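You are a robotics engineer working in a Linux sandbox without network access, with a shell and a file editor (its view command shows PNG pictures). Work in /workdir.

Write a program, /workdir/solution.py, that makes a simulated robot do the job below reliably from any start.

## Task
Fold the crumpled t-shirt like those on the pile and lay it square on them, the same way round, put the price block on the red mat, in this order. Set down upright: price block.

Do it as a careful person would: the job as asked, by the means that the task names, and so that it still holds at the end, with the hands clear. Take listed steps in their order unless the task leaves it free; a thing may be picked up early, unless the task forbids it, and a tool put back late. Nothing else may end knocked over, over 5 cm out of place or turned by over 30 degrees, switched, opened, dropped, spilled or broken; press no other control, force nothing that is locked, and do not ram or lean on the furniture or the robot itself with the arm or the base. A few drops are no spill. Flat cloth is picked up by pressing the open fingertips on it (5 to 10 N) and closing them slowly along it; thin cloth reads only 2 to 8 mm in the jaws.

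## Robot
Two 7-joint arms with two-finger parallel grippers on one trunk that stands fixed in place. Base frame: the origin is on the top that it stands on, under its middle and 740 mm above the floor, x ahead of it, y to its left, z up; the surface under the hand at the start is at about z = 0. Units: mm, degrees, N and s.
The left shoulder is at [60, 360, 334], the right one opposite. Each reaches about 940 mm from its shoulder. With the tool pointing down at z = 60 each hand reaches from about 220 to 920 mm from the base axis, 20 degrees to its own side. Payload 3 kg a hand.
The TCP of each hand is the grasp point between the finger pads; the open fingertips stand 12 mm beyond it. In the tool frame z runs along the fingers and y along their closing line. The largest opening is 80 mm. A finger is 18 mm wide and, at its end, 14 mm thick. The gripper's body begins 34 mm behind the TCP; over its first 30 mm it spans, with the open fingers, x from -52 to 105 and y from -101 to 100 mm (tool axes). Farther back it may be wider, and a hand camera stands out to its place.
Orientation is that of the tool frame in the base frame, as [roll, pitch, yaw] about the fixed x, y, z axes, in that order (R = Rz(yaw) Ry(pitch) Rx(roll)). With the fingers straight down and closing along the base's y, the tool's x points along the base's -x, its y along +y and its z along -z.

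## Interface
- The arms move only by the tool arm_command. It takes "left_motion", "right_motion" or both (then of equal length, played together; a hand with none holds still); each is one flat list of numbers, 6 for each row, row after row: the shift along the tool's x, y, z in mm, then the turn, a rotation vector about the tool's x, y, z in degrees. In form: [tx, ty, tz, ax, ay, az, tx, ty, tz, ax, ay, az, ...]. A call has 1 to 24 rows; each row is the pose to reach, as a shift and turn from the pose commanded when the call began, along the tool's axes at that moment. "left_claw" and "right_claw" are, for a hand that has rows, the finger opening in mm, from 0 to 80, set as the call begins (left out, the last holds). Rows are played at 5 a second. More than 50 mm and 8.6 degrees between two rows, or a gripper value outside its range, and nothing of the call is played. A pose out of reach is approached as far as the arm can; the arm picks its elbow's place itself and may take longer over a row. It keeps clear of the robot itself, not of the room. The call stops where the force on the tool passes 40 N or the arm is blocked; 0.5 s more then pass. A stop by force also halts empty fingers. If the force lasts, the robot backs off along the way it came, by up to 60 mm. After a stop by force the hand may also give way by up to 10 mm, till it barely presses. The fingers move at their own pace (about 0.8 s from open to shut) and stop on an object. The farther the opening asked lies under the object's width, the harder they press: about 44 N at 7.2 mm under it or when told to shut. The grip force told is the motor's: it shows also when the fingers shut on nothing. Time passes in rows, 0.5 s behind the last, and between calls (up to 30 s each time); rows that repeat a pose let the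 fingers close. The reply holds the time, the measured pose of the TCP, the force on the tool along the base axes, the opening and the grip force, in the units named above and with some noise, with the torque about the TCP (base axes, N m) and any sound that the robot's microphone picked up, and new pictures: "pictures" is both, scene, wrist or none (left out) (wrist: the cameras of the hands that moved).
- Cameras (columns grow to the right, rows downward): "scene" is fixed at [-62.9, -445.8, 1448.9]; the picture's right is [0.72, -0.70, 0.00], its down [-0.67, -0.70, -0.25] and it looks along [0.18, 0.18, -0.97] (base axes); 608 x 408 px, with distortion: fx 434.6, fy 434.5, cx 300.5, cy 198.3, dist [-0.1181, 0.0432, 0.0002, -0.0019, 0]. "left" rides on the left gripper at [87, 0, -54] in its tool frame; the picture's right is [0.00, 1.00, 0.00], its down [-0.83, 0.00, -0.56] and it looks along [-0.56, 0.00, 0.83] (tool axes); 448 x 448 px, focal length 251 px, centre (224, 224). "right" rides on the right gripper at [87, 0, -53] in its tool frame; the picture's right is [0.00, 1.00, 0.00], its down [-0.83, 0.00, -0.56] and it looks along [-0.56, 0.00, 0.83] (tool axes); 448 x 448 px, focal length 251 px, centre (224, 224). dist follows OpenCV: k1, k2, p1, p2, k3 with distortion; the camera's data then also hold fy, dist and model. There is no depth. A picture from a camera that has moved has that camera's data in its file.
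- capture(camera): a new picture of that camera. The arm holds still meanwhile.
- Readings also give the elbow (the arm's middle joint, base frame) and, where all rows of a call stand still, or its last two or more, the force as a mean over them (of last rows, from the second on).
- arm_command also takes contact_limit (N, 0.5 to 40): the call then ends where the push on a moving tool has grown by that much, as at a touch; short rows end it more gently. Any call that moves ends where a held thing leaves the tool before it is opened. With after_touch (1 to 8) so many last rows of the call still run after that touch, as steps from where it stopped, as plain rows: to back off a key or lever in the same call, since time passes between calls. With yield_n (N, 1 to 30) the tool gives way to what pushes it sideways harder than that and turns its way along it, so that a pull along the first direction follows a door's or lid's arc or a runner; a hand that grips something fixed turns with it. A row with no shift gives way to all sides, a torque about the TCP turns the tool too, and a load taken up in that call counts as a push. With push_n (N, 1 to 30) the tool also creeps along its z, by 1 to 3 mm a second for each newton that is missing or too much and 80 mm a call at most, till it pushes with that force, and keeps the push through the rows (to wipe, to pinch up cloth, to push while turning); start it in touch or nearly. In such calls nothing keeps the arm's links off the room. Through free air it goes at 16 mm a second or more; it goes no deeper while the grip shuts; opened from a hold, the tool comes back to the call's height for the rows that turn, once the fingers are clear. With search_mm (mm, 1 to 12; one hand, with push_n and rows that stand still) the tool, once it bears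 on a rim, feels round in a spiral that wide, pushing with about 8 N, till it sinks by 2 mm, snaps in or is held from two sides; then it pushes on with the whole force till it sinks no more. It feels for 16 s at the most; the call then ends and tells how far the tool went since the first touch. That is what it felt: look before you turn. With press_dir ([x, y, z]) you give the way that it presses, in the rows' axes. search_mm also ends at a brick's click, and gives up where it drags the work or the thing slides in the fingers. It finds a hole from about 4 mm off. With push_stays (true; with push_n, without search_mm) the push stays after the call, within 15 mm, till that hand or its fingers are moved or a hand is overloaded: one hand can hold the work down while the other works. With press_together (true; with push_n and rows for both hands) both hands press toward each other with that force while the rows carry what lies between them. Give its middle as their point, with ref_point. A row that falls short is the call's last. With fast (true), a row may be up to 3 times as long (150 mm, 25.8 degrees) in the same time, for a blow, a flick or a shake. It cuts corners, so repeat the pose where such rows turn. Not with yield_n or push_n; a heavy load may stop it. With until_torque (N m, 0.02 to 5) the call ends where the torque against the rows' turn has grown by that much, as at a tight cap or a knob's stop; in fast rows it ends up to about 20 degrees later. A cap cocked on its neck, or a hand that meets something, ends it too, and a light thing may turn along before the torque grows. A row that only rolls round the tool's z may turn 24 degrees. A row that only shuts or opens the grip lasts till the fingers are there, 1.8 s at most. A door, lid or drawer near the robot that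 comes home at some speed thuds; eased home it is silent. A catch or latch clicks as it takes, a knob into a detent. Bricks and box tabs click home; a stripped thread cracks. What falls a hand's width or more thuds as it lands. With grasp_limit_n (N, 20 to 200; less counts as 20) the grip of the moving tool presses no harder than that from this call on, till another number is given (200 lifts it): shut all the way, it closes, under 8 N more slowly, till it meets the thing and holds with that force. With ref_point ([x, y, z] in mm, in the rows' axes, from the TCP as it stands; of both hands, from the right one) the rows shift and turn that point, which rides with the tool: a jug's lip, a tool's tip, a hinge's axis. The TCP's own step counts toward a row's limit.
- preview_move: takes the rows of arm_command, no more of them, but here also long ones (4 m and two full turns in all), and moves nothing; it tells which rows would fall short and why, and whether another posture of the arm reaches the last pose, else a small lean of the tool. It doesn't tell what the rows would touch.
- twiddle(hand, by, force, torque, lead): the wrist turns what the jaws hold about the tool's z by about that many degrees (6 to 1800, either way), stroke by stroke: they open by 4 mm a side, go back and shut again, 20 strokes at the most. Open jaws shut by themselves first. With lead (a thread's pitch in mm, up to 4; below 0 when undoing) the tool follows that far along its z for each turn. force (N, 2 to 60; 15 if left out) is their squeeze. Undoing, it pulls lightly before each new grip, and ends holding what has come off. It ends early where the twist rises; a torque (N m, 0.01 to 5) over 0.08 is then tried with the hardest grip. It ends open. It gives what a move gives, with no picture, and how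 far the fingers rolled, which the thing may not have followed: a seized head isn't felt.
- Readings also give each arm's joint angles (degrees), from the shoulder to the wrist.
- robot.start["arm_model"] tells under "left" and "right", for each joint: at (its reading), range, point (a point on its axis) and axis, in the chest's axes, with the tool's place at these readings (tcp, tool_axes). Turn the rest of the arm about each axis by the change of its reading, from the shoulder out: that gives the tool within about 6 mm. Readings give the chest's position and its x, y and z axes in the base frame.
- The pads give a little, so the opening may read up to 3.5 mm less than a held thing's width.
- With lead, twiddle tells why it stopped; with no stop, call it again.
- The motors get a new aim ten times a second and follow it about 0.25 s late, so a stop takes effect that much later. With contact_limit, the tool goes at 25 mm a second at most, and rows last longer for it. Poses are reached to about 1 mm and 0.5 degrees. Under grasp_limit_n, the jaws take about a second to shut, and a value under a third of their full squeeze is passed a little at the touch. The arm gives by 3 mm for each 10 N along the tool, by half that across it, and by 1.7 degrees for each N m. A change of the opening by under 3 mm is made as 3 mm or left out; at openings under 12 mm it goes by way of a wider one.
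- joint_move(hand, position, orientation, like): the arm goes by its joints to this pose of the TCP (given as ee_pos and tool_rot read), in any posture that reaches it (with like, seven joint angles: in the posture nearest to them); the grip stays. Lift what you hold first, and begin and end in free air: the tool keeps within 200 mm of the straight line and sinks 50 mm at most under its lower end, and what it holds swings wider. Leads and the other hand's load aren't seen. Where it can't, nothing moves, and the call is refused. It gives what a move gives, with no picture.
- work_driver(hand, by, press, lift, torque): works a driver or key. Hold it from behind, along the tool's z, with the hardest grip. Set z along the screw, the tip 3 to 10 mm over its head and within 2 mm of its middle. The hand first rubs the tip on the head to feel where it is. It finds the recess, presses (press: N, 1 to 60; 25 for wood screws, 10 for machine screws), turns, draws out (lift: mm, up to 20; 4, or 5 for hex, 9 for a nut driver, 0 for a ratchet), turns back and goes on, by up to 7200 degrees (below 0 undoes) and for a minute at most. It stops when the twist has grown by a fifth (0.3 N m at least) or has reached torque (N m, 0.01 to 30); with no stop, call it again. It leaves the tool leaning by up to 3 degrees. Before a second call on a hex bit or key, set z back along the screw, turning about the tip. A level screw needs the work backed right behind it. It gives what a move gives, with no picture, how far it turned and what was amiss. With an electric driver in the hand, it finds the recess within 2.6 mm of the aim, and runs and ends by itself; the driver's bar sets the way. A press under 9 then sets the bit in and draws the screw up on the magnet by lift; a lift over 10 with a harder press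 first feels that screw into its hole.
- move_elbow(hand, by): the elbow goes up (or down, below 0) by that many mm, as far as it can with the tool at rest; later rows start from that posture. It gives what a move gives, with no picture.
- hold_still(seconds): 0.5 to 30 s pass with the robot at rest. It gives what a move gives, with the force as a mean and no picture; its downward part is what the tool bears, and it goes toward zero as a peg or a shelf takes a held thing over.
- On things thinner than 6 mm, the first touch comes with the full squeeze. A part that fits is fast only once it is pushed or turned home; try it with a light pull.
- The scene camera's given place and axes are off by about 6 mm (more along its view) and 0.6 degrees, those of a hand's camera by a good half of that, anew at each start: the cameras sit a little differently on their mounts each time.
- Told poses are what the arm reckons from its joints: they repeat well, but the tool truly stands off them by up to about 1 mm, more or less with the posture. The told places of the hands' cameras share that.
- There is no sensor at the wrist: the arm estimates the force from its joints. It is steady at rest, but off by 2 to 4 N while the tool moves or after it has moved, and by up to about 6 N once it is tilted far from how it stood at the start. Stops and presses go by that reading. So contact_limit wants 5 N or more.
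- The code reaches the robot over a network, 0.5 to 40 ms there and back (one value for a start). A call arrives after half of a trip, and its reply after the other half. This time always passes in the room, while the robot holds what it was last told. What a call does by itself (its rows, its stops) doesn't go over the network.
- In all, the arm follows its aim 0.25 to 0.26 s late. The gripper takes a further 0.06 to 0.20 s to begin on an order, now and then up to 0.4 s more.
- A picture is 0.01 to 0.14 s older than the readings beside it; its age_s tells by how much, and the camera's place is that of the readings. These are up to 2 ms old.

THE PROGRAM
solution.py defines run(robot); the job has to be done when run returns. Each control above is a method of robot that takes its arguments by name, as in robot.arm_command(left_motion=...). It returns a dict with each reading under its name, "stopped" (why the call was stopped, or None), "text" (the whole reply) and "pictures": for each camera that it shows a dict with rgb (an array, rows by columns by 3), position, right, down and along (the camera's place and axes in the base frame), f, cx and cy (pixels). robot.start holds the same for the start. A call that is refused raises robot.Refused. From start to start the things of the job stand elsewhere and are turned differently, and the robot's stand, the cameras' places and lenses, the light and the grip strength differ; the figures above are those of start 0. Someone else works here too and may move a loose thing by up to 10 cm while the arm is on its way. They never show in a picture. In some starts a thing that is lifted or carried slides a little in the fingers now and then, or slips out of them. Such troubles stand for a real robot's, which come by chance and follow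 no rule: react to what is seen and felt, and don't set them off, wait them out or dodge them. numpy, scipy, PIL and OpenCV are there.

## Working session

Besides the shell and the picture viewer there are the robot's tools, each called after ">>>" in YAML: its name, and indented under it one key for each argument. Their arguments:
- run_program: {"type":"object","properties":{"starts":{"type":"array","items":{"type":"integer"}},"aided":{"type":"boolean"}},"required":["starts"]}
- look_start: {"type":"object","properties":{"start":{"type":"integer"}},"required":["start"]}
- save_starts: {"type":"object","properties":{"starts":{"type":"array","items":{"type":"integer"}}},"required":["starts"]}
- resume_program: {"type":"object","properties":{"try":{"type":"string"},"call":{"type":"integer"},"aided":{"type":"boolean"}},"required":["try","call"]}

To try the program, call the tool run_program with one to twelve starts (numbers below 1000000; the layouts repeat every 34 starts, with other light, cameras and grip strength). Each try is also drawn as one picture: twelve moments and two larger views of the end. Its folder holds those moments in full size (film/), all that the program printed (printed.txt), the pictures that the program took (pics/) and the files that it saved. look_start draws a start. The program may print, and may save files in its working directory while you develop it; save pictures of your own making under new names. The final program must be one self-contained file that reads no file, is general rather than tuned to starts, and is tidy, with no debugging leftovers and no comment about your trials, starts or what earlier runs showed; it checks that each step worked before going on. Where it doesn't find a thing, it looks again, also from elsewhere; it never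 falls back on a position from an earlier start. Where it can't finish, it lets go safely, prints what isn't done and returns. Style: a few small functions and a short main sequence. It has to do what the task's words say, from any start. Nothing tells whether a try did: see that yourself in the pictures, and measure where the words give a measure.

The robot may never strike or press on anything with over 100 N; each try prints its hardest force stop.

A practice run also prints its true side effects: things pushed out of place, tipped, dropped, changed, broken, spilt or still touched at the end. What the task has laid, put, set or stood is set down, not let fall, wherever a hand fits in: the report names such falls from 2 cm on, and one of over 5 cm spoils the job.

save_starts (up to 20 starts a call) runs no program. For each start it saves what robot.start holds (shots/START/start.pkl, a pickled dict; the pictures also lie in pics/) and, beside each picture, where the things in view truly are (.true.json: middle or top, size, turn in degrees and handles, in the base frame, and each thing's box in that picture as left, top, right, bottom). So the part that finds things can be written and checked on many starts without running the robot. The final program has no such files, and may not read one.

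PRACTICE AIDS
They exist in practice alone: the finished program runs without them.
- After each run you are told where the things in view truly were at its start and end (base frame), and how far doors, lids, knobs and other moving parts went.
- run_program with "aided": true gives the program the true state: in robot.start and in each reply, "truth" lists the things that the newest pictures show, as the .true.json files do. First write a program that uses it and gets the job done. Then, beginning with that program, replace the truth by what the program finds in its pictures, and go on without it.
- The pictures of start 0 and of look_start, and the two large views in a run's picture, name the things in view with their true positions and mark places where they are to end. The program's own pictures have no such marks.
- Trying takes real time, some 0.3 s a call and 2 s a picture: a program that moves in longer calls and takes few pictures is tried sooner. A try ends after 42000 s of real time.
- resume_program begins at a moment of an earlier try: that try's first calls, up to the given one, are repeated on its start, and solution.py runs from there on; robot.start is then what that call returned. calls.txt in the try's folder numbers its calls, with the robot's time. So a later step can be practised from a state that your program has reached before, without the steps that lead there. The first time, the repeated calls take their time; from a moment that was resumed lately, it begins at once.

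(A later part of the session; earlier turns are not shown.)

View /workdir/tmp/v.jpg

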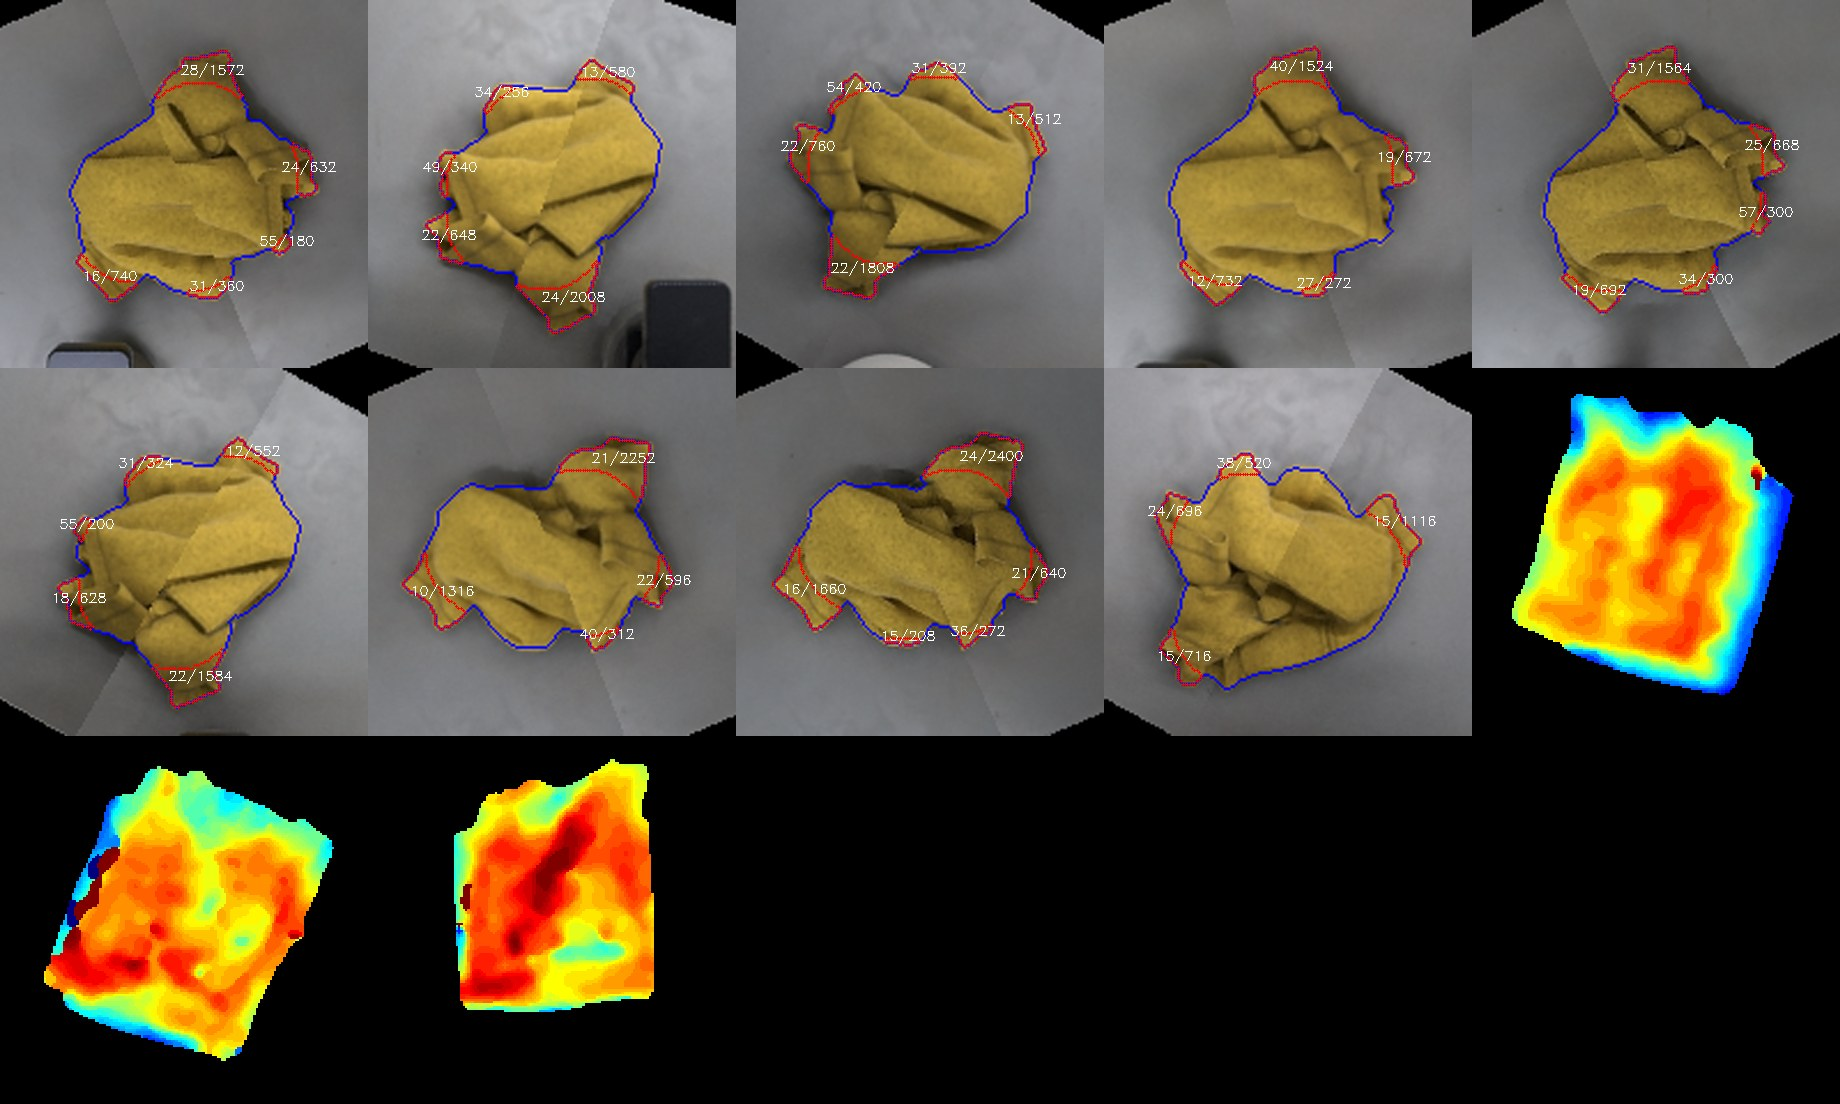

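```bash
cd /workdir; ls; ls dev tmp | head -80; wc -l dev/*.py; cat dev/mk.sh; cat dev/a_geo.py
```

```text
__pycache__
dev
pics
runs
shots
solution.py
start0
tmp
dev:
a_geo.py
b_see.py
c_steps.py
h_log.py
kin.py
mk.sh
model.py
old
r0.py
r1.py
r2.py
r3.py

tmp:
a.jpg
k1.py
k2.py
k3.py
k4.py
k5.py
l1.py
l2.py
looks.py
m0.jpg
m1.jpg
m2.jpg
m2.py
mont.py
p1.py
rect.py
rv.py
s0.py
s1.py
s2.py
t1.py
t2.py
t3.py
v.jpg
w1.py
  259 dev/a_geo.py
  115 dev/b_see.py
  284 dev/c_steps.py
   35 dev/h_log.py
   38 dev/kin.py
    1 dev/model.py
   39 dev/r0.py
   17 dev/r1.py
   28 dev/r2.py
   19 dev/r3.py
  835 total
#!/bin/sh
# mk.sh runfile : builds solution.py for practice
cd /workdir; cat dev/a_geo.py dev/b_see.py dev/c_steps.py dev/h_log.py "$@" > solution.py; python3 -m py_compile solution.py
"""Fold the crumpled t-shirt, lay it on the pile, and put the price block on the red mat.

A hand's pose is (x, y, z, yaw, lean x, lean y): yaw is the heading that its camera looks toward,
the jaws close across it, and the fingers lean from straight down by so many degrees toward x and y.
"""
from contextlib import suppress
from itertools import permutations, product

import cv2
import numpy as np
from numpy.linalg import norm
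from scipy import ndimage
from scipy.spatial.transform import Rotation

HANDS = ('left', 'right')
SIDE = {'left': 1, 'right': -1}
SHOULDER = {hand: np.array([60.0, 360.0 * SIDE[hand]]) for hand in HANDS}
POLE = np.zeros(2)      # the camera pole on the robot's trunk
TIP = 12                # mm from the TCP to the fingertips
LEVER = 3.7             # mm that the wrist moves aside for each degree of lean
POSTURE = [-46, -38, 0, 135, 0, 70, -135]   # joint angles of an arm at rest
PADS = np.array([0, 31.5, 104.9])           # the finger pads' place before a rightly mounted hand camera
FINGER_ROW = 284        # the hand's own fingers fill a wrist picture from this row on


class Failed(Exception):
    """A step did not work."""


# ---------------------------------------------------------------- geometry

def way(angle):
    return np.array([np.cos(np.radians(angle)), np.sin(np.radians(angle))])


def heading(vector):
    return np.degrees(np.arctan2(vector[1], vector[0]))


def wrap(angle):
    return (angle + 180) % 360 - 180


class Frame:
    """Axes on the table: s runs toward the heading `angle`, t to the left of it."""

    def __init__(self, origin, angle):
        self.origin, self.angle = np.array(origin, float), angle
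        self.axes = np.array([way(angle), way(angle + 90)])

    def at(self, s, t=0.0):
        return self.origin + np.array([s, t]) @ self.axes

    def of(self, points):
        return (points - self.origin) @ self.axes.T


def rotation(pose):
    upright = Rotation.from_euler('xyz', [180, 0, 180 + pose[3]], degrees=True)
    return Rotation.from_rotvec([pose[5], -pose[4], 0], degrees=True) * upright


def raised(pose, by):
    return pose + [0, 0, by, 0, 0, 0]


def twist(hand, pose):
    """How far the wrist is turned from the middle of its range."""
    return pose[3] - heading(pose[:2] - SHOULDER[hand]) + 45 * SIDE[hand]


def wrist_turn(hand, xy, yaw):
    """The yaw equal to `yaw` that lies nearest the middle of the wrist's range at xy."""
    return yaw - 360 * round(twist(hand, np.r_[xy, 0, yaw]) / 360)


def ring(point, centre, least, most=np.inf):
    """The nearest place to `point` that is between least and most from `centre`."""
    distance = norm(point - centre) + 1e-9
    return centre + (point - centre) * np.clip(distance, least, most) / distance


def leaned(poses, level=False):
    """Lean the hands so that their wrists are in reach and clear of the pole and of each other.

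    With `level` no lean along a closing line is added, so that both fingertips still reach the table.
    """
    wrists = {hand: pose[:2] - LEVER * pose[4:] for hand, pose in poses.items()}
    for _ in range(40):
        for hand, pose in poses.items():
            wrist = wrists[hand]
            for other in set(poses) - {hand}:
                wrist = (wrist + ring(wrist, wrists[other], 190)) / 2
            wrist = ring(wrist, POLE, 175)
            near = np.interp(pose[2], [15, 100, 200, 300, 400], [315, 335, 320, 265, 170])
            wrist = ring(wrist, SHOULDER[hand], near, np.interp(pose[2], [200, 450, 550], [775, 710, 660]))
            if level:
                closing = way(pose[3] + 90)
                aside, asked = (wrist - pose[:2]) @ closing, -LEVER * pose[4:] @ closing
                wrist = wrist + closing * (np.clip(aside, min(asked, 0), max(asked, 0)) - aside)
            wrists[hand] = ring(wrist, pose[:2], 0, 40 * LEVER)
    return {hand: np.r_[pose[:4], (pose[:2] - wrists[hand]) / LEVER] for hand, pose in poses.items()}


def divided(stations, step):
    """Rows through the stations (each a pose for every hand), at most `step` mm and 8 degrees apart."""
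    rows = []
    for a, b in zip(stations, stations[1:]):
        count = max(max(norm(b[h][:3] - a[h][:3]) / step, norm(b[h][3:] - a[h][3:]) / 7.5, 1) for h in b)
        count = int(np.ceil(count))
        rows += [{h: a[h] + (b[h] - a[h]) * i / count for h in b} for i in range(1, count + 1)]
    return rows


def swing(start, goal):
    """Stations from start to goal through free air, round the shoulders, rising early and sinking late."""
    stations = []
    for part in (0.25, 0.5, 0.75):
        poses = {}
        for hand, b in goal.items():
            a = start[hand]
            out = [pose[:2] - SHOULDER[hand] for pose in (a, b)]
            pose = a + (b - a) * part
            radius, angle = ((1 - part) * f(out[0]) + part * f(out[1]) for f in (norm, heading))
            pose[:2] = SHOULDER[hand] + radius * way(angle)
            pose[0] = min(pose[0], max(a[0], b[0], 420))
            pose[2] += abs(b[2] - a[2]) * part * (1 - part)
            poses[hand] = pose
        stations.append(leaned(poses))
    return stations + [goal]


def rest(hand):
    return np.array([330, 640 * SIDE[hand], 480, -90 * SIDE[hand], 0, 15 * SIDE[hand]], float)


def over(station, by=100):
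    """The station raised, and drawn away from the pole."""
    return leaned({hand: np.r_[ring(pose[:2], POLE, 230), raised(pose, by)[2:]] for hand, pose in station.items()})


# ---------------------------------------------------------------- the arms

class Arms:
    def __init__(self, robot):
        self.robot, self.reading = robot, robot.start

    def pose(self, hand):
        turn = Rotation.from_euler('xyz', self.reading[hand + '_tool_rot'], degrees=True)
        fingers = turn.apply([0, 0, 1])
        lean = way(heading(fingers)) * np.degrees(np.arccos(np.clip(-fingers[2], -1, 1)))
        upright = Rotation.from_rotvec([-lean[1], lean[0], 0], degrees=True) * turn
        place = np.array(self.reading[hand + '_ee_pos'], float)
        return np.r_[place, wrist_turn(hand, place[:2], heading(upright.apply([-1, 0, 0]))), lean]

    def poses(self, hands=HANDS):
        return {hand: self.pose(hand) for hand in hands}

    def opening(self, hand):
        return self.reading[hand + '_opening']

    def motions(self, rows):
        """The rows as arm_command takes them: shifts and turns along the tools' present axes."""
        result = {}
        for hand, now in self.poses(rows[0]).items():
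            back = rotation(now).inv()
            result[hand + '_motion'] = [float(value) for row in rows for value in (
                *back.apply(row[hand][:3] - now[:3]), *(back * rotation(row[hand])).as_rotvec(degrees=True))]
        return result

    def can(self, stations):
        some = [stations[i] for i in np.unique(np.linspace(0, len(stations) - 1, 24).round().astype(int))]
        return 'short' not in self.robot.preview_move(**self.motions(some))['text']

    def play(self, rows, claw=None, **options):
        """Play the rows; tell whether the hands got to the last one."""
        claws = {} if claw is None else {hand + '_claw': float(claw) for hand in rows[0]}
        for first in range(0, len(rows), 24):
            part = rows[first:first + 24]
            self.reading = self.robot.arm_command(**self.motions(part), **claws, **options)
            if self.reading['stopped'] or any(norm(self.pose(h)[:3] - p[:3]) > 12 for h, p in part[-1].items()):
                return False
        return True

    def move(self, stations, step=45, **options):
        if not self.play(divided([self.poses(stations[0])] + stations, step), **options):
            raise Failed('an arm did not get there: %s' % (self.reading['stopped'] or 'out of reach'))

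    def route(self, goal, then=()):
        """Stations to the goal from which the stations `then` can be followed, or None. An idle hand goes to rest."""
        idle = {hand: rest(hand) for hand in HANDS}
        goal, now = {**idle, **goal}, self.poses()
        wide = {h: np.r_[SHOULDER[h] + 370 * way(12 * SIDE[h]), 420, pose[3], 0, 0] for h, pose in goal.items()}
        for hand, pose in wide.items():
            pose[3] += np.clip(0, *(np.array([-150, 150]) - twist(hand, pose)))
        for stations in (swing(now, goal), swing(now, wide)[1::2] + swing(wide, goal)):
            if self.can(stations + [{**idle, **station} for station in then]):
                return stations

    def travel(self, goal, **options):
        for _ in range(3):
            stations = self.route(goal)
            if stations and self.play(divided([self.poses()] + stations, 45), **options):
                return
            self.untangle()
        raise Failed('there is no free way for the arms')

    def lift_elbows(self, hands=HANDS):
        for hand in hands:
            with suppress(self.robot.Refused):
                self.reading = self.robot.move_elbow(hand=hand, by=300)

    def untangle(self):
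        """Take the arms to rest one by one and bring them into their usual posture."""
        for hand in HANDS * 2:
            self.lift_elbows([hand])
            now = self.poses([hand])
            for stations in (swing(now, {hand: rest(hand)}), [over(now)]):
                if self.can(stations):
                    self.play(divided([now] + stations, 45))
                    break
        for hand, pose in self.poses().items():
            if pose[2] > 250 and pose[0] < 420:
                with suppress(self.robot.Refused):
                    self.reading = self.robot.joint_move(
                        hand=hand, position=rest(hand)[:3].tolist(), like=POSTURE,
                        orientation=rotation(rest(hand)).as_euler('xyz', degrees=True).tolist())

    def jaws(self, hands, width, **options):
        self.play([self.poses(hands)], claw=width, **options)

    def plan(self, tracks, hands=HANDS):
        """Share out tracks among the hands and return the stations of the best way that the arms can follow.

        A track is a list of (x, y, z, closing direction, lean toward it); the hand pinches at its first point.
        """
        options = []
        for chosen in permutations(hands, len(tracks)):
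            for flips in product((90, -90), repeat=len(tracks)):
                yaws = [wrist_turn(h, np.array(t[0][:2]), t[0][3] + f) - t[0][3] for h, t, f in zip(chosen, tracks, flips)]
                stations = [leaned({h: np.r_[p[:3], p[3] + yaw, p[4] * way(p[3])] for h, p, yaw in zip(chosen, points, yaws)},
                                   level=not i) for i, points in enumerate(zip(*tracks))]
                options.append((self.effort(stations), stations))
        for _ in range(2):
            for effort, stations in sorted(options, key=lambda option: option[0]):
                if effort < 1000 and self.route(over(stations[0]), stations + [over(stations[-1])]):
                    return stations
            self.untangle()
        raise Failed('the arms cannot reach there')

    def effort(self, stations):
        """How awkward a way is; 1000 or more where a wrist runs out of turn or a hand's body would touch the table."""
        total = 0
        for hand, first in stations[0].items():
            way_of = np.array([station[hand] for station in stations])
            total += 1000 * (max(abs(twist(hand, p)) for p in way_of) > 158 or first[4:] @ way(first[3]) > 16)
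            total += norm(first[4:]) + norm(way_of[:, 4:], axis=1).max() + 0.05 * abs(first[3] - self.pose(hand)[3])
            total += 0.04 * norm(first[:2] - SHOULDER[hand])
        return total
```

```bash
cd /workdir; cat dev/b_see.py; cat dev/h_log.py
```

```text
# ---------------------------------------------------------------- seeing

def balanced(picture):
    """The picture's colours as floats, with the grey of the table made neutral."""
    rgb = picture['rgb'].astype(np.float32) + 1
    grey = rgb[:FINGER_ROW][(rgb.min(2) > 0.75 * rgb.max(2))[:FINGER_ROW]]
    white = np.median(grey, axis=0) if len(grey) > 2000 else np.ones(3, np.float32)
    return rgb * (white.mean() / white / 256)


def project(picture, points):
    offset = points - np.array(picture['position'])
    depth = np.maximum(offset @ np.array(picture['along']), 1e-3)
    return [(picture['f'] * (offset @ np.array(picture[axis])) / depth + picture[centre]).astype(np.float32)
            for axis, centre in (('right', 'cx'), ('down', 'cy'))]


def mount_error(pictures):
    """How far a hand's camera sits from its told place, along its own axes, going by the pads of the open jaws."""
    light = np.log(5 + np.max([cv2.GaussianBlur(p['rgb'].astype(np.float32).mean(axis=2), None, 0.8) for p in pictures], axis=0))
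    pads = []
    for half in (light, light[:, ::-1]):
        tip, face = np.clip(-np.gradient(half, axis=0), -0.2, 0.2), np.clip(np.gradient(half, axis=1), -0.2, 0.2)
        fit = sum(tip[282:322, 105 - k:150 - k] + face[283 + k:323 + k, 105:150] for k in range(10, 27))
        pads.append(np.add(np.unravel_index(cv2.GaussianBlur(fit, None, 1).argmax(), fit.shape), (282, 105)) - 223.5)
    (row_a, column_a), (row_b, column_b) = pads
    seen = np.array([column_a - column_b, row_a + row_b, 2 * pictures[0]['f']]) * 40 / -(column_a + column_b)
    return PADS - seen


class Plan:
    """Wrist pictures laid flat on a grid round `centre`, each cell from the camera that sees it most steeply."""

    def __init__(self, pictures, centre, half, cell=2.0, z=3.0):
        self.cell, self.pictures = cell, pictures
        axes = [np.arange(-extent, extent, cell) for extent in np.broadcast_to(half, 2)]
        self.xy = np.stack(np.meshgrid(*axes, indexing='ij'), axis=-1) + centre
        self.rgb, least = np.zeros(self.xy.shape[:2] + (3,), np.float32), np.full(self.xy.shape[:2], np.inf)
        for picture in pictures:
            rgb, seen = self.laid(picture, balanced(picture), z)
            slant = norm(self.xy - picture['position'][:2], axis=2) / picture['position'][2]
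            better = seen & (slant < least)
            self.rgb[better], least[better] = rgb[better], slant[better]
        self.seen = np.isfinite(least)
        self.hue, self.saturation, self.value = cv2.split(cv2.cvtColor(self.rgb, cv2.COLOR_RGB2HSV))

    def laid(self, picture, image, z):
        u, v = project(picture, np.dstack([self.xy, np.broadcast_to(z, self.xy.shape[:2])]))
        return cv2.remap(image, u, v, cv2.INTER_LINEAR), (u > 0) & (u < image.shape[1] - 1) & (v > 0) & (v < FINGER_ROW)

    def colour(self, low, high, saturation):
        return ((self.hue - low) % 360 < high - low) & (self.saturation > saturation) & (self.value > 0.05)

    def printed(self):
        return self.colour(150, 215, 0.2)

    def cloth(self):
        yellow = self.colour(36, 65, 0.42)
        near = ndimage.distance_transform_edt(~yellow) * self.cell < 25
        return ndimage.binary_fill_holes(ndimage.binary_closing(yellow | (self.colour(36, 215, 0.22) & self.printed() & near)))

    def blobs(self, mask, least):
        """The mask's connected parts of at least `least` square mm, largest first."""
        labels, count = ndimage.label(ndimage.binary_opening(mask))
        parts = sorted((labels == k for k in range(1, count + 1)), key=np.sum, reverse=True)
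        return [part for part in parts if part.sum() * self.cell ** 2 >= least]

    def nearest(self, mask, place, least):
        """The part of the mask, of at least `least` square mm, whose middle is nearest to `place`."""
        parts = self.blobs(mask, least)
        if not parts:
            raise Failed('it is not where it was seen before')
        return min(parts, key=lambda part: norm(self.xy[part].mean(axis=0) - place))

    def heights(self, top=90):
        """The height of every cell, from the parallax between the first two pictures."""
        greys = [np.log(balanced(picture)[:, :, :2].mean(axis=2)) for picture in self.pictures[:2]]
        fine = [np.tanh(12 * (cv2.GaussianBlur(g, None, 0.7) - cv2.GaussianBlur(g, None, 3))) for g in greys]
        levels, window, scores = np.arange(-6.0, top, 1.5), 5 / self.cell, []
        for z in levels:
            a, b = (self.laid(picture, image, z)[0] for picture, image in zip(self.pictures, fine))
            ab, aa, bb = (cv2.GaussianBlur(term, None, window) for term in (a * b, a * a, b * b))
            scores.append(ab / np.sqrt(aa * bb + 1e-6))
        return ndimage.median_filter(levels[np.argmax(scores, axis=0)], 3)


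def box(points):
    """The smallest rectangle round the points: a frame at its middle along its longer side, its length and width."""
    centre, size, angle = cv2.minAreaRect(points.astype(np.float32))
    return Frame(centre, angle + 90 * (size[1] > size[0])), max(size), min(size)


def hem_frame(points, angle, depth, cell):
    """A frame in the middle of the cloth's square end, facing about `angle`; its width, and how square it is."""
    best = None
    for turn in np.arange(-40, 40.5, 0.5):
        frame = Frame((0, 0), angle + turn)
        st = frame.of(points)
        start = np.partition(st[:, 0], 20)[20]
        across = st[st[:, 0] < start + depth, 1]
        low, high = np.percentile(across, [0.3, 99.7])
        fill = len(across) * cell ** 2 / (depth * (high - low + 2 * cell))
        if best is None or fill > best[2]:
            best = Frame(frame.at(start, (low + high) / 2), frame.angle), high - low + 2 * cell, fill
    return best


def edge(st, along, at, sign, band=10):
    """How far the points st reach toward `sign` across the axis `along`, at the place `at` on that axis."""
    near = st[abs(st[:, along] - at) < band, 1 - along]
    if not len(near):
        raise Failed('the shirt does not lie as expected')
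    return sign * (np.percentile(sign * near, 99.5) + 1)


# ---------------------------------------------------------------- harness
import time, pickle, json
LOG = open('log.txt', 'w')
def log(*a): print(*a, file=LOG, flush=True)
class Spy:
    def __init__(s, robot):
        s.r = robot; s.start = robot.start; s.Refused = robot.Refused; s.t0 = time.time(); s.n = 0; s.truth = {}
        s.note(robot.start)
        if 'left_ee_pos' not in s.start: s.start = s.hold_still(seconds=0.5)
    def note(s, rep):
        for t in rep.get('truth') or []:
            s.truth[t['name'] + (str(int(t['centre'][2] > 20)) if 'folded' in t['name'] else '')] = t
    def __getattr__(s, name):
        def call(**kw):
            rep = getattr(s.r, name)(**kw); s.n += 1; s.note(rep)
            if name == 'preview_move':
                if 'short' in rep['text']: log(s.n, 'preview', rep['text'][:200].replace('\n', ' | '))
            elif name == 'capture':
                t = [t for t in rep.get('truth') or [] if t['name'] == 'yellow t-shirt']
                log(s.n, 'shot', kw['camera'], [(np.array(k['own_corners']).astype(int).tolist(), k['neck'], k['lies_open'], k['top_z']) for k in t])
            else:
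                rows = max([len(v) // 6 for k, v in kw.items() if 'motion' in k] + [0])
                log(s.n, name[:3], rows, ','.join(k for k in kw if 'motion' not in k and 'claw' not in k), 't=%.1f' % rep['time_s'], 'real=%.0f' % (time.time() - s.t0), (rep.get('stopped') or '')[:70],
                    *['%s(%d %d %d) F%d o%s j%d,%d,%d' % (h[0], *np.round(rep[h + '_ee_pos']), round(rep[h + '_contact_force'][2]), rep[h + '_opening'], *rep[h + '_joint angles'][2:5]) for h in HANDS])
                extra = [l for l in rep['text'].split('\n') if not l.startswith(('left_', 'right_', 'chest', 'time_s', 'stopped', 'left joints', 'right joints', 'stops so far'))]
                if extra: log('    ', str(extra)[:300])
            return rep
        return call
def true_sleeves(t):
    z = lambda p: complex(p[0], p[1])
    a, b = z(t['own_corners'][2]), z(t['own_corners'][3]); A, B = complex(137, -206), complex(145, -22)
    return [np.array([w.real, w.imag]) for w in (a + (w - A) * (b - a) / (B - A) for w in (complex(120, -8), complex(128, -212)))]
def show(f): return '%s %.1f' % (f.origin.round(), f.angle) + (' %.0fx%.0f top %.0f' % (f.length, f.width, f.top) if hasattr(f, 'top') else '')
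```

```bash
cd /workdir; cat dev/c_steps.py
```

```text
# ---------------------------------------------------------------- looking round

def shots(arms, hands=HANDS):
    return [arms.robot.capture(camera=hand)['pictures'][hand] for hand in hands]


def look(arms, centre, apart=150, z=400):
    """A picture from each hand of the table round `centre`."""
    arms.travel(leaned({h: np.r_[centre + [0, apart * SIDE[h]], z, -90 * SIDE[h], 0, 8 * SIDE[h]] for h in HANDS}))
    arms.lift_elbows()
    return shots(arms)


def nearer(place):
    return 'left' if place[1] > 0 else 'right'


def overhead(arms, centre, z=290, hand=None):
    """Two pictures from side by side, straight above `centre`, by the nearer hand."""
    hand = hand or nearer(centre)
    out = heading(way(heading(centre - SHOULDER[hand])) + way(heading(centre - POLE)))
    pictures = []
    for side in (-40, 40):
        xy = Frame(centre, out).at(34, side)
        arms.travel(leaned({hand: np.r_[xy, z, wrist_turn(hand, xy, out), -16 * way(out)]}))
        pictures += shots(arms, [hand])
    return pictures


def survey(arms):
    """A coarse plan of all the table."""
    arms.travel({}, claw=60)
    return Plan(shots(arms) + look(arms, np.array([330, 0]), 230, 450), (260, 0), (360, 920), cell=4, z=20)


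class Folded(Frame):
    """A folded shirt: a frame at its middle that faces its collar, its length, width and the height of its top."""

    def __init__(self, plan, mask, top):
        frame, self.length, self.width = box(plan.xy[mask])
        marks = plan.xy[mask & plan.printed()]
        if len(marks) * plan.cell ** 2 < 500:
            raise Failed('no print shows on the folded shirt')
        super().__init__(frame.origin, wrap(frame.angle + 180 * (frame.of(marks.mean(axis=0))[0] > 0)))
        self.top = top

    def gap(self, points):
        """How far the points are from the shirt."""
        return norm(np.maximum(abs(self.of(points)) - np.array([self.length, self.width]) / 2, 0), axis=-1)


def measure_folded(arms, centre, hand=None):
    pictures = overhead(arms, centre, 330, hand)
    plan = Plan(pictures, centre, 190, z=40)
    top = np.median(plan.heights(110)[plan.nearest(plan.cloth(), centre, 15000)])
    plan = Plan(pictures, centre, 190, z=top - 8)
    return Folded(plan, plan.nearest(plan.cloth(), centre, 15000), top)


def find_shirts(arms):
    """The pile, and the middle of the loose shirt."""
    plan = survey(arms)
    blobs = plan.blobs(plan.cloth(), 15000)
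    if len(blobs) < 2:
        raise Failed('the pile and the shirt are not both in sight')
    blobs.sort(key=lambda blob: -(blob & plan.printed()).sum() * (blob.sum() * plan.cell ** 2 / np.prod(box(plan.xy[blob])[1:])) ** 4)
    return measure_folded(arms, plan.xy[blobs[0]].mean(axis=0)), plan.xy[max(blobs[1:], key=np.sum)].mean(axis=0)


def outline(arms, bench, pile):
    """The points of the table that the shirt covers."""
    plan = Plan(look(arms, bench.at(200)), bench.at(200), 380)
    return plan.xy[plan.nearest(plan.cloth() & (pile.gap(plan.xy) > 25), bench.at(200), 15000)]


# ---------------------------------------------------------------- handling cloth

def point(xy, z, closing, tilt=0):
    return np.r_[xy, z, closing, tilt]


def pinch(arms, station, width, shift=None):
    """Press the open fingertips on the cloth and close them; the hands move by `shift` meanwhile."""
    hands = list(station)
    arms.travel(over(station), claw=width)
    arms.lift_elbows(hands)
    arms.move([leaned({h: raised(pose, 35) for h, pose in station.items()}), {h: raised(pose, 8) for h, pose in station.items()}, station])
    arms.play([station] * int(max(pose[2] for pose in station.values()) / 4), push_n=8)
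    start = arms.poses(hands)
    shut = {h: pose + np.r_[np.zeros(2) if shift is None else shift, 0, 0, 0, 0] for h, pose in start.items()}
    arms.play(divided([start, shut], 12) + [shut] * 2, claw=0)
    check_hold(arms, hands)


def check_hold(arms, hands):
    if min(arms.opening(hand) for hand in hands) < 1.2:
        raise Failed('the cloth is not in the jaws')


def release(arms, hands, width, wipe=()):
    """Open the jaws, draw them along the stations `wipe` so that the cloth slides out, and lift them."""
    way_out = [arms.poses(hands), *wipe]
    arms.play(way_out[:1] * 3 + divided(way_out, 15) + divided([way_out[-1], over(way_out[-1])], 35), claw=width)


def lead(arms, tracks, width, step=45, release_to=None, wipe=0):
    """Pinch the cloth at the tracks' first points, take it along them and let go before their last `wipe` points."""
    stations = arms.plan(tracks)
    held = len(stations) - wipe
    pinch(arms, stations[0], width, way(tracks[0][0][3]) * width / 2)
    arms.move(stations[1:held], step)
    check_hold(arms, stations[0])
    release(arms, stations[0], release_to or width, stations[held:])


def turn_over(start, end, inward, heights, apex, tilts=(0, 0)):
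    """A track that takes an edge from `start` over to `end`."""
    return [point(start + (end - start) * (1 - np.cos(np.pi * k)) / 2, np.interp(k, (0, 1), heights) + apex * np.sin(np.pi * k),
                  inward, np.interp(k, (0, 1), tilts)) for k in np.linspace(0, 1, 7)[1:]]


# ---------------------------------------------------------------- the shirt

# Places to fold at: each frame stands at the hem's middle and faces the collar.
BENCHES = [Frame((595, 0), 180), Frame((58, 0), 0), Frame((205, -290), 30), Frame((205, 290), -30)]


def choose_bench(pile):
    """The first bench that the pile leaves free, and where the folded shirt will face as the pile does."""
    return min(BENCHES, key=lambda bench: (abs(bench.of(pile.origin)[1]) < 280, abs(wrap(bench.angle - pile.angle)) < 90))


def across(sleeves, bench):
    """The sleeves in the order left, right of the bench, and the heading square to the line between them."""
    left, right = sorted(sleeves, key=lambda sleeve: -bench.of(sleeve)[1])
    return left, right, bench.angle + wrap(heading(left - right) - 90 - bench.angle)


def bring_heap(arms, heap, sleeves, bench):
    """Take the whole heap and slide it so that its sleeves lie across the bench."""
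    left, right, angle = across(sleeves, bench)
    goal = Frame(bench.at(250), bench.angle).at(*Frame((left + right) / 2, angle).of(heap))
    stations = arms.plan([[point(heap, 30, angle), point(heap, 36, angle), point(goal, 36, bench.angle)]])
    arms.travel(over(stations[0]), claw=80)
    arms.move(stations[:1], 30)
    arms.jaws(stations[0], 0)
    check_hold(arms, stations[0])
    arms.move(stations[1:])
    release(arms, stations[0], 80)
    return goal


def open_out(arms, sleeves, bench):
    """Hang the shirt by its sleeves, pull it wide and lay it down hem first."""
    left, right, angle = across(sleeves, bench)

    def hang(side, span, places):
        return [point(bench.at(s, side * min(span, most)), z, bench.angle) for s, z, most in places]

    lay = [(140, 305, 300), (180, 265, 300), (310, 110, 300), (315, 60, 200)]
    stations = arms.plan([[point(sleeve, 20, angle), point(sleeve, 150, angle)]
                          + hang(side, 235, [(170, 420, 200), (125, 330, 300)] + lay) for sleeve, side in ((left, 1), (right, -1))])
    hands = list(stations[0])
    pinch(arms, stations[0], 60)
    arms.move(stations[1:4])
    outward = {h: np.r_[side * way(bench.angle + 90), 0, 0, 0, 0] for h, side in zip(hands, (1, -1))}
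    arms.play([{h: pose + outward[h] * by for h, pose in stations[3].items()} for by in range(10, 61, 10)], contact_limit=7)
    check_hold(arms, hands)
    slack = norm(np.subtract(*(arms.pose(hand)[:2] for hand in hands))) / 2 - 235 - 12
    arms.move([leaned({h: pose + outward[h] * slack for h, pose in station.items()}) for station in stations[3:]])
    release(arms, hands, 60)


def lay_flat(arms, points, bench):
    """Hang the shirt by its hem and lay it down collar first, its hem at the bench's origin."""
    hem, width, fill = hem_frame(points, bench.angle, 80, 2)
    log('hem', hem.origin.round(), hem.angle, round(width), round(fill, 3))
    lay = [(470, 430), (435, 402), (330, 330), (90, 90), (45, 48), (25, 26)]
    tracks = []
    for t in (width / 2 - 18, 18 - width / 2):
        grip = edge(hem.of(points), 1, t, -1) + 27
        tracks.append([point(hem.at(s, t), z, hem.angle) for s, z in ((grip - 20, 20), (grip, 250), (grip, 460))]
                      + [point(bench.at(s, t), z, bench.angle) for s, z in lay])
    stations = arms.plan(tracks)
    for pose in [pose for station in stations[-2:] for pose in station.values()]:
        pose[2] += 0.45 * norm(pose[4:])
    pinch(arms, stations[0], 40, 20 * way(hem.angle))
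    arms.move(stations[1:4])
    arms.move(stations[3:])
    check_hold(arms, stations[0])
    release(arms, stations[0], 34)


def fold_side(arms, points, hem, side, line):
    """Fold one side of the shirt in, about the line t = `line` of the hem's frame."""
    st = hem.of(points)
    sleeve = max(range(230, int(st[:, 0].max()) - 40, 6), key=lambda s: side * edge(st, 0, s, side, 14) + 0.05 * s)
    inward, tracks = hem.angle - 90 * side, []
    for s in (42, sleeve):
        grip = edge(st, 0, s, side) - 24 * side
        start, end = hem.at(s, grip), hem.at(s, 2 * line - grip + 12 * side)
        log('  grip', s, round(grip), round(line))
        tracks.append([point(hem.at(s, grip + 18 * side), 21, inward)]
                      + turn_over(start, end, inward, (18, 28), 0.75 * abs(grip - line)))
    lead(arms, tracks, 36, 30, release_to=30)


def fold_half(arms, points, bench):
    """Fold the collar end over, so that the shoulders come to lie on the hem."""
    hem, width, fill = hem_frame(points, bench.angle, 300, 2)
    st = hem.of(points)
    grip, inward, tracks = np.percentile(st[:, 0], 99.9) - 46, hem.angle + 180, []
    room = max(0, 190 - norm(hem.origin - POLE))
    for side in (1, -1):
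        t = edge(st, 0, grip - 10, side) - 16 * side
        start, end = hem.at(room + grip, t), hem.at(room + 20, t)
        log('strip', show(hem), round(width), round(fill, 3), round(grip), round(t), start.round(), end.round())
        tracks.append([point(hem.at(grip + 25, t), 21, inward, 3), point(start, 24, inward)]
                      + turn_over(start, end, inward, (24, 34), 135) + [point(end + 32 * way(inward), 42, inward, 22)])
    lead(arms, tracks, 50, 35, release_to=18, wipe=1)


def fold_shirt(arms, bench, pile):
    points = outline(arms, bench, pile)
    hem, width, fill = hem_frame(points, bench.angle, 200, 2)
    log('flat', hem.origin.round(), hem.angle, round(width), round(fill, 3), hem.of(points)[:, 0].max().round())
    half = (pile.width - 16) / 2
    fold_side(arms, points, hem, 1, half)
    points = outline(arms, bench, pile)
    hem, rest_width, fill = hem_frame(points, bench.angle, 200, 2)
    log('one side', hem.origin.round(), hem.angle, round(rest_width), round(fill, 3))
    fold_side(arms, points, hem, -1, (width - rest_width) / 2 - half)
    fold_half(arms, outline(arms, bench, pile), bench)


def towed(packet, grip, bearing, waypoints):
    """Where the folded shirt lies while its point `grip` is drawn through the waypoints, pulling toward `bearing`."""
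    line = np.vstack([packet.at(*grip)] + [np.linspace(a, b, int(norm(b - a) / 10) + 2)[1:]
                                           for a, b in zip([packet.at(*grip)] + waypoints, waypoints)])
    smooth = ndimage.uniform_filter1d(np.pad(line, ((4, 4), (0, 0)), 'reflect', reflect_type='odd'), 9, axis=0)[4:-4]
    frames, angle = [], packet.angle
    for last, place in zip(smooth, smooth[1:]):
        angle += wrap(heading(place - last + 90 * way(angle + bearing)) - angle - bearing)
        frames.append(Frame(Frame(place, angle).at(*-grip), angle))
    return frames


def tow_way(packet, pile, obstacles, front):
    """The best way to draw the folded shirt onto the pile: the grip, the way its edge faces, and the shirt's frames."""
    half, best = np.array([packet.length, packet.width]) / 2, (np.inf,)
    rim = np.array([p for p in product(np.linspace(-1, 1, 5), repeat=2) if max(map(abs, p)) == 1]) * half
    foot = SHOULDER[nearer(pile.origin)][1]
    for normal, skew, run_up, passing in product((90, -90, 0), range(-30, 31, 10), (120, 180, 240), (0, 250, 290, 330, 370)):
        reach, bite = (half[1], 36) if normal else (half[0], 48)
        grip = Frame((0, 0), normal).at(reach - bite, np.clip(reach * np.tan(np.radians(skew)), -55, 55))
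        goal = pile.at(*grip)
        waypoints = [np.array([passing, foot])] * bool(passing) + [goal - run_up * way(pile.angle + normal + skew), goal]
        frames = towed(packet, grip, normal + skew, waypoints)
        rims = np.array([frame.origin + rim @ frame.axes for frame in frames])
        free = min((norm(rims - centre, axis=2) - radius).min() for centre, radius in obstacles)
        on_pile = np.flatnonzero(pile.gap(rims).min(axis=1) < 1)[0]
        cost = (3 * max(0, 25 - free) + 2 * max(0, max(frame.origin[0] for frame in frames[5:]) - front)
                + 2 * abs(wrap(frames[-1].angle - pile.angle)) + 0.5 * abs(wrap(frames[on_pile].angle - pile.angle))
                + 0.015 * skew ** 2 + 0.4 * len(frames) + 20 * (not normal))
        if cost < best[0]:
            best = cost, grip, normal, frames, on_pile
            why = normal, skew, run_up, passing, round(free), round(wrap(frames[-1].angle - pile.angle)), round(wrap(frames[on_pile].angle - pile.angle)), round(cost)
    log('tow', why)
    return best[1:]


def stack(arms, packet, pile, obstacles, front):
    """Pinch one edge of the folded shirt, slide it along the table and draw it up onto the pile."""
    grip, normal, frames, on_pile = tow_way(packet, pile, obstacles, front)
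    count, miss = len(frames), wrap(pile.angle - frames[-1].angle)
    inward = pile.angle + normal + 180 + 360 * round((frames[-1].angle - pile.angle) / 360)
    track = [point(packet.at(*grip + 30 * way(normal)), 22, packet.angle + normal + 180, 8)]
    for i in range(2, count - 4, 3):
        z = np.interp(i, [on_pile - 13, on_pile - 2, on_pile + 8], [32, pile.top + 72, pile.top + 85])
        track.append(point(frames[i].at(*grip), z, frames[i].angle + normal + 180 + miss * (i / count) ** 2))
    track += [point(pile.at(*grip + by * way(normal)), pile.top + z, inward) for by, z in ((0, 55), (18, 27), (40, 30))]
    lead(arms, [track], 60, 35, release_to=30, wipe=1)
```

```bash
cd /workdir; cat dev/r1.py; echo ------; cat dev/r2.py; echo -----; cat tmp/s0.py; echo -----; cat tmp/s2.py; echo ----; cat tmp/l1.py
```

```text
def run(robot):
    robot = Spy(robot); arms = Arms(robot)
    pile, heap = find_shirts(arms)
    bench = choose_bench(pile)
    log('pile', show(pile), 'heap', heap.round(), 'bench', show(bench), {k: (v.get('centre'), v.get('yaw')) for k, v in robot.truth.items()})
    overhead(arms, heap)
    heap = bring_heap(arms, heap, true_sleeves(robot.truth['yellow t-shirt']), bench)
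    overhead(arms, heap)
    open_out(arms, true_sleeves(robot.truth['yellow t-shirt']), bench)
    lay_flat(arms, outline(arms, bench, pile), bench)
    fold_shirt(arms, bench, pile)
    points = outline(arms, bench, pile)
    packet = measure_folded(arms, points.mean(axis=0), nearer(pile.origin))
    log('packet', show(packet))
    stack(arms, packet, pile)
    overhead(arms, pile.origin, 330)
    overhead(arms, np.array(robot.truth['price block']['centre'][:2]), 200)
------
def fake_pile(x, y, a):
    p = Folded.__new__(Folded); Frame.__init__(p, (x, y), a); p.length, p.width, p.top = 225, 186, 42; return p
def side_view(arms, hand, at, azim, dist=170, z=110):
    """The hand looks at `at` from the side, toward the heading azim."""
    xy = np.array(at, float) - dist * way(azim)
    try:
        arms.travel({hand: np.r_[xy, z, wrist_turn(hand, xy, azim), 22 * way(azim)]}); shots(arms, [hand])
    except Failed as e: log('no side view', e)
OBS = [(np.array(c, float), r) for c, r in (((60, 360), 85), ((60, -360), 85), ((-30, 360), 90), ((-30, -360), 90), ((0, 0), 50))]
def run(robot):
    robot = Spy(robot); arms = Arms(robot)
    pile = fake_pile(352, -546, -16); bench = BENCHES[0]
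    arms.untangle()
    fold_half(arms, outline(arms, bench, pile), bench)
    packet = measure_folded(arms, np.array([490., 0]), 'right')
    log('packet', show(packet))
    globals()['rest'] = lambda hand, old=rest: np.r_[440, 210, 300, -90, 0, -5.] if hand == 'left' else old(hand)
    mv = arms.move
    def move(stations, step=45, **kw):
        if len(stations) > 12 and step == 35:
            p = raised(arms.pose('right'), 10); p[4:] = 0; shots(arms, ['left'])
            mv([{'right': p}, {'right': p + [-110, 0, 0, 0, 0, 0]}], step); shots(arms, ['left'])
            mv([{'right': p}], step); shots(arms, ['left'])
        mv(stations, step, **kw)
    arms.move = move
    stack(arms, packet, pile, OBS, 560)
    overhead(arms, pile.origin, 330)
    side_view(arms, 'right', pile.at(0, -60), 74, 200, 170)
-----
exec(open('tmp/t1.py').read().split("if __name__")[0])
import re
exec(open('dev/h_log.py').read().split("def true_sleeves")[1].join(["def true_sleeves",""]).split("def show")[0])
def cal(f):
    p=load(f); h='left' if 'left' in f else 'right'; e=mount_error([load(re.sub(r'\d\d\d_\w+.png',f'000_{h}.png',f))])
    p['position']=p['position']+e@np.array([p['right'],p['down'],p['along']]); return p
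def pair(r,a,b): return [cal(glob.glob(f'runs/{r}/pics/{k:03d}_*.png')[0]) for k in (a,b)]
def centre(P): return np.mean([p['position'][:2] for p in P],0)+35*way(heading(P[0]['down']))
DATA=[('012_start4',15,17),('012_start2',15,17),('012_start9',15,17),('013_start14',20,23),('013_start29',20,23),('013_start5',20,23),('013_start14',36,39),('013_start29',36,39),('013_start5',35,38)]
-----
exec(open('tmp/s0.py').read())
def ends(plan, mask):
    inside = ndimage.distance_transform_edt(mask) * plan.cell
    bulk = ndimage.distance_transform_edt(inside < 50) * plan.cell < 54
    heights = plan.heights()
    return [(plan.xy[part], np.median(heights[part]), part) for part in plan.blobs(mask & ~bulk, 150)]
ims=[]
for r,a,b in DATA:
    P=pair(r,a,b); c=centre(P); pl=Plan(P,c,160,2.0,z=10); m=pl.blobs(pl.cloth(),5000)[0]; im=show(pl,m,k=2.3)
    for pts,h,part in ends(pl,m):
        for q in pl.xy[part&~ndimage.binary_erosion(part)]: cv2.circle(im,px(pl,q,2.3),1,(0,0,255),-1)
        cv2.putText(im,'%d/%d'%(h,len(pts)*4),px(pl,pts.mean(0)+[0,20],2.3),0,.45,(255,255,255),1)
    ims.append(im)
for r,a,b in (('015_start14',163,166),('023_start14',167,170),('023_start14',145,148)):
    P=[load(glob.glob(f'runs/{r}/pics/{k:03d}_*.png')[0]) for k in (a,b)]; c=centre(P); pl=Plan(P,c,160,2.0,z=50); m=pl.blobs(pl.cloth(),5000)[0]; H=pl.heights(110)
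    hm=cv2.applyColorMap((np.clip((H-(25 if a>150 else -15))/60,0,1)*255).astype(np.uint8),cv2.COLORMAP_JET)*m[...,None]
    ims.append(cv2.resize(hm[::-1,::-1].astype(np.uint8),im.shape[:2],interpolation=cv2.INTER_NEAREST))
sheet(ims,1900)
for r in ('012_start4','012_start2','012_start9','013_start14','013_start29','013_start5'):
    fs=sorted(f for f in glob.glob(f'runs/{r}/pics/*.png') if '/000' not in f)[2:4]
    pl=Plan([cal(f) for f in fs],(530,0),(210,200),2.0,z=0)
    g=np.median(np.diff(np.log(cv2.GaussianBlur(pl.rgb,None,1)+.02),axis=0),axis=1); s=norm(g,axis=1); i=s.argmax(); s2=s.copy(); s2[max(0,i-8):i+9]=0
    print(r,pl.xy[i,0,0]+1,s[i].round(3),pl.xy[s2.argmax(),0,0],s2.max().round(3))
----
import json,glob,pickle,numpy as np
for n in range(34):
    T={}
    for f in glob.glob(f'shots/{n}/pics/*.true.json'):
        for t in json.load(open(f))['things']:
            k=t['name']+(str(int(t['centre'][2])) if 'folded' in t['name'] else ''); T[k]=t
    s=pickle.load(open(f'shots/{n}/start.pkl','rb'))
    o=[f'{n:2d}']
    t=T.get('yellow t-shirt')
    if t: d=np.array(t['neck'][:2])-t['centre'][:2]; o.append(f"heap {t['centre'][0]:4.0f},{t['centre'][1]:4.0f} tab{np.degrees(np.arctan2(d[1],d[0])):4.0f}")
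    else: o.append(' '*22)
    t=T.get('folded yellow t-shirt31') or T.get('folded yellow t-shirt32')
    o.append(f"pile {t['centre'][0]:4.0f},{t['centre'][1]:4.0f} col{(t['yaw']+90+180)%360-180:4.0f}" if t else ' '*22)
    t=T.get('price block'); o.append(f"blk {t['centre'][0]:4.0f},{t['centre'][1]:4.0f} {t['yaw']:4.0f}" if t else ' '*18)
    t=T.get('red mat'); o.append(f"mat {t['top'][0]:4.0f},{t['top'][1]:4.0f} {t['yaw']:4.0f}" if t else ' '*18)
    o.append('L%s R%s'%tuple(np.round(s[h+'_ee_pos']).astype(int) for h in('left','right')))
    print(' | '.join(o))
```

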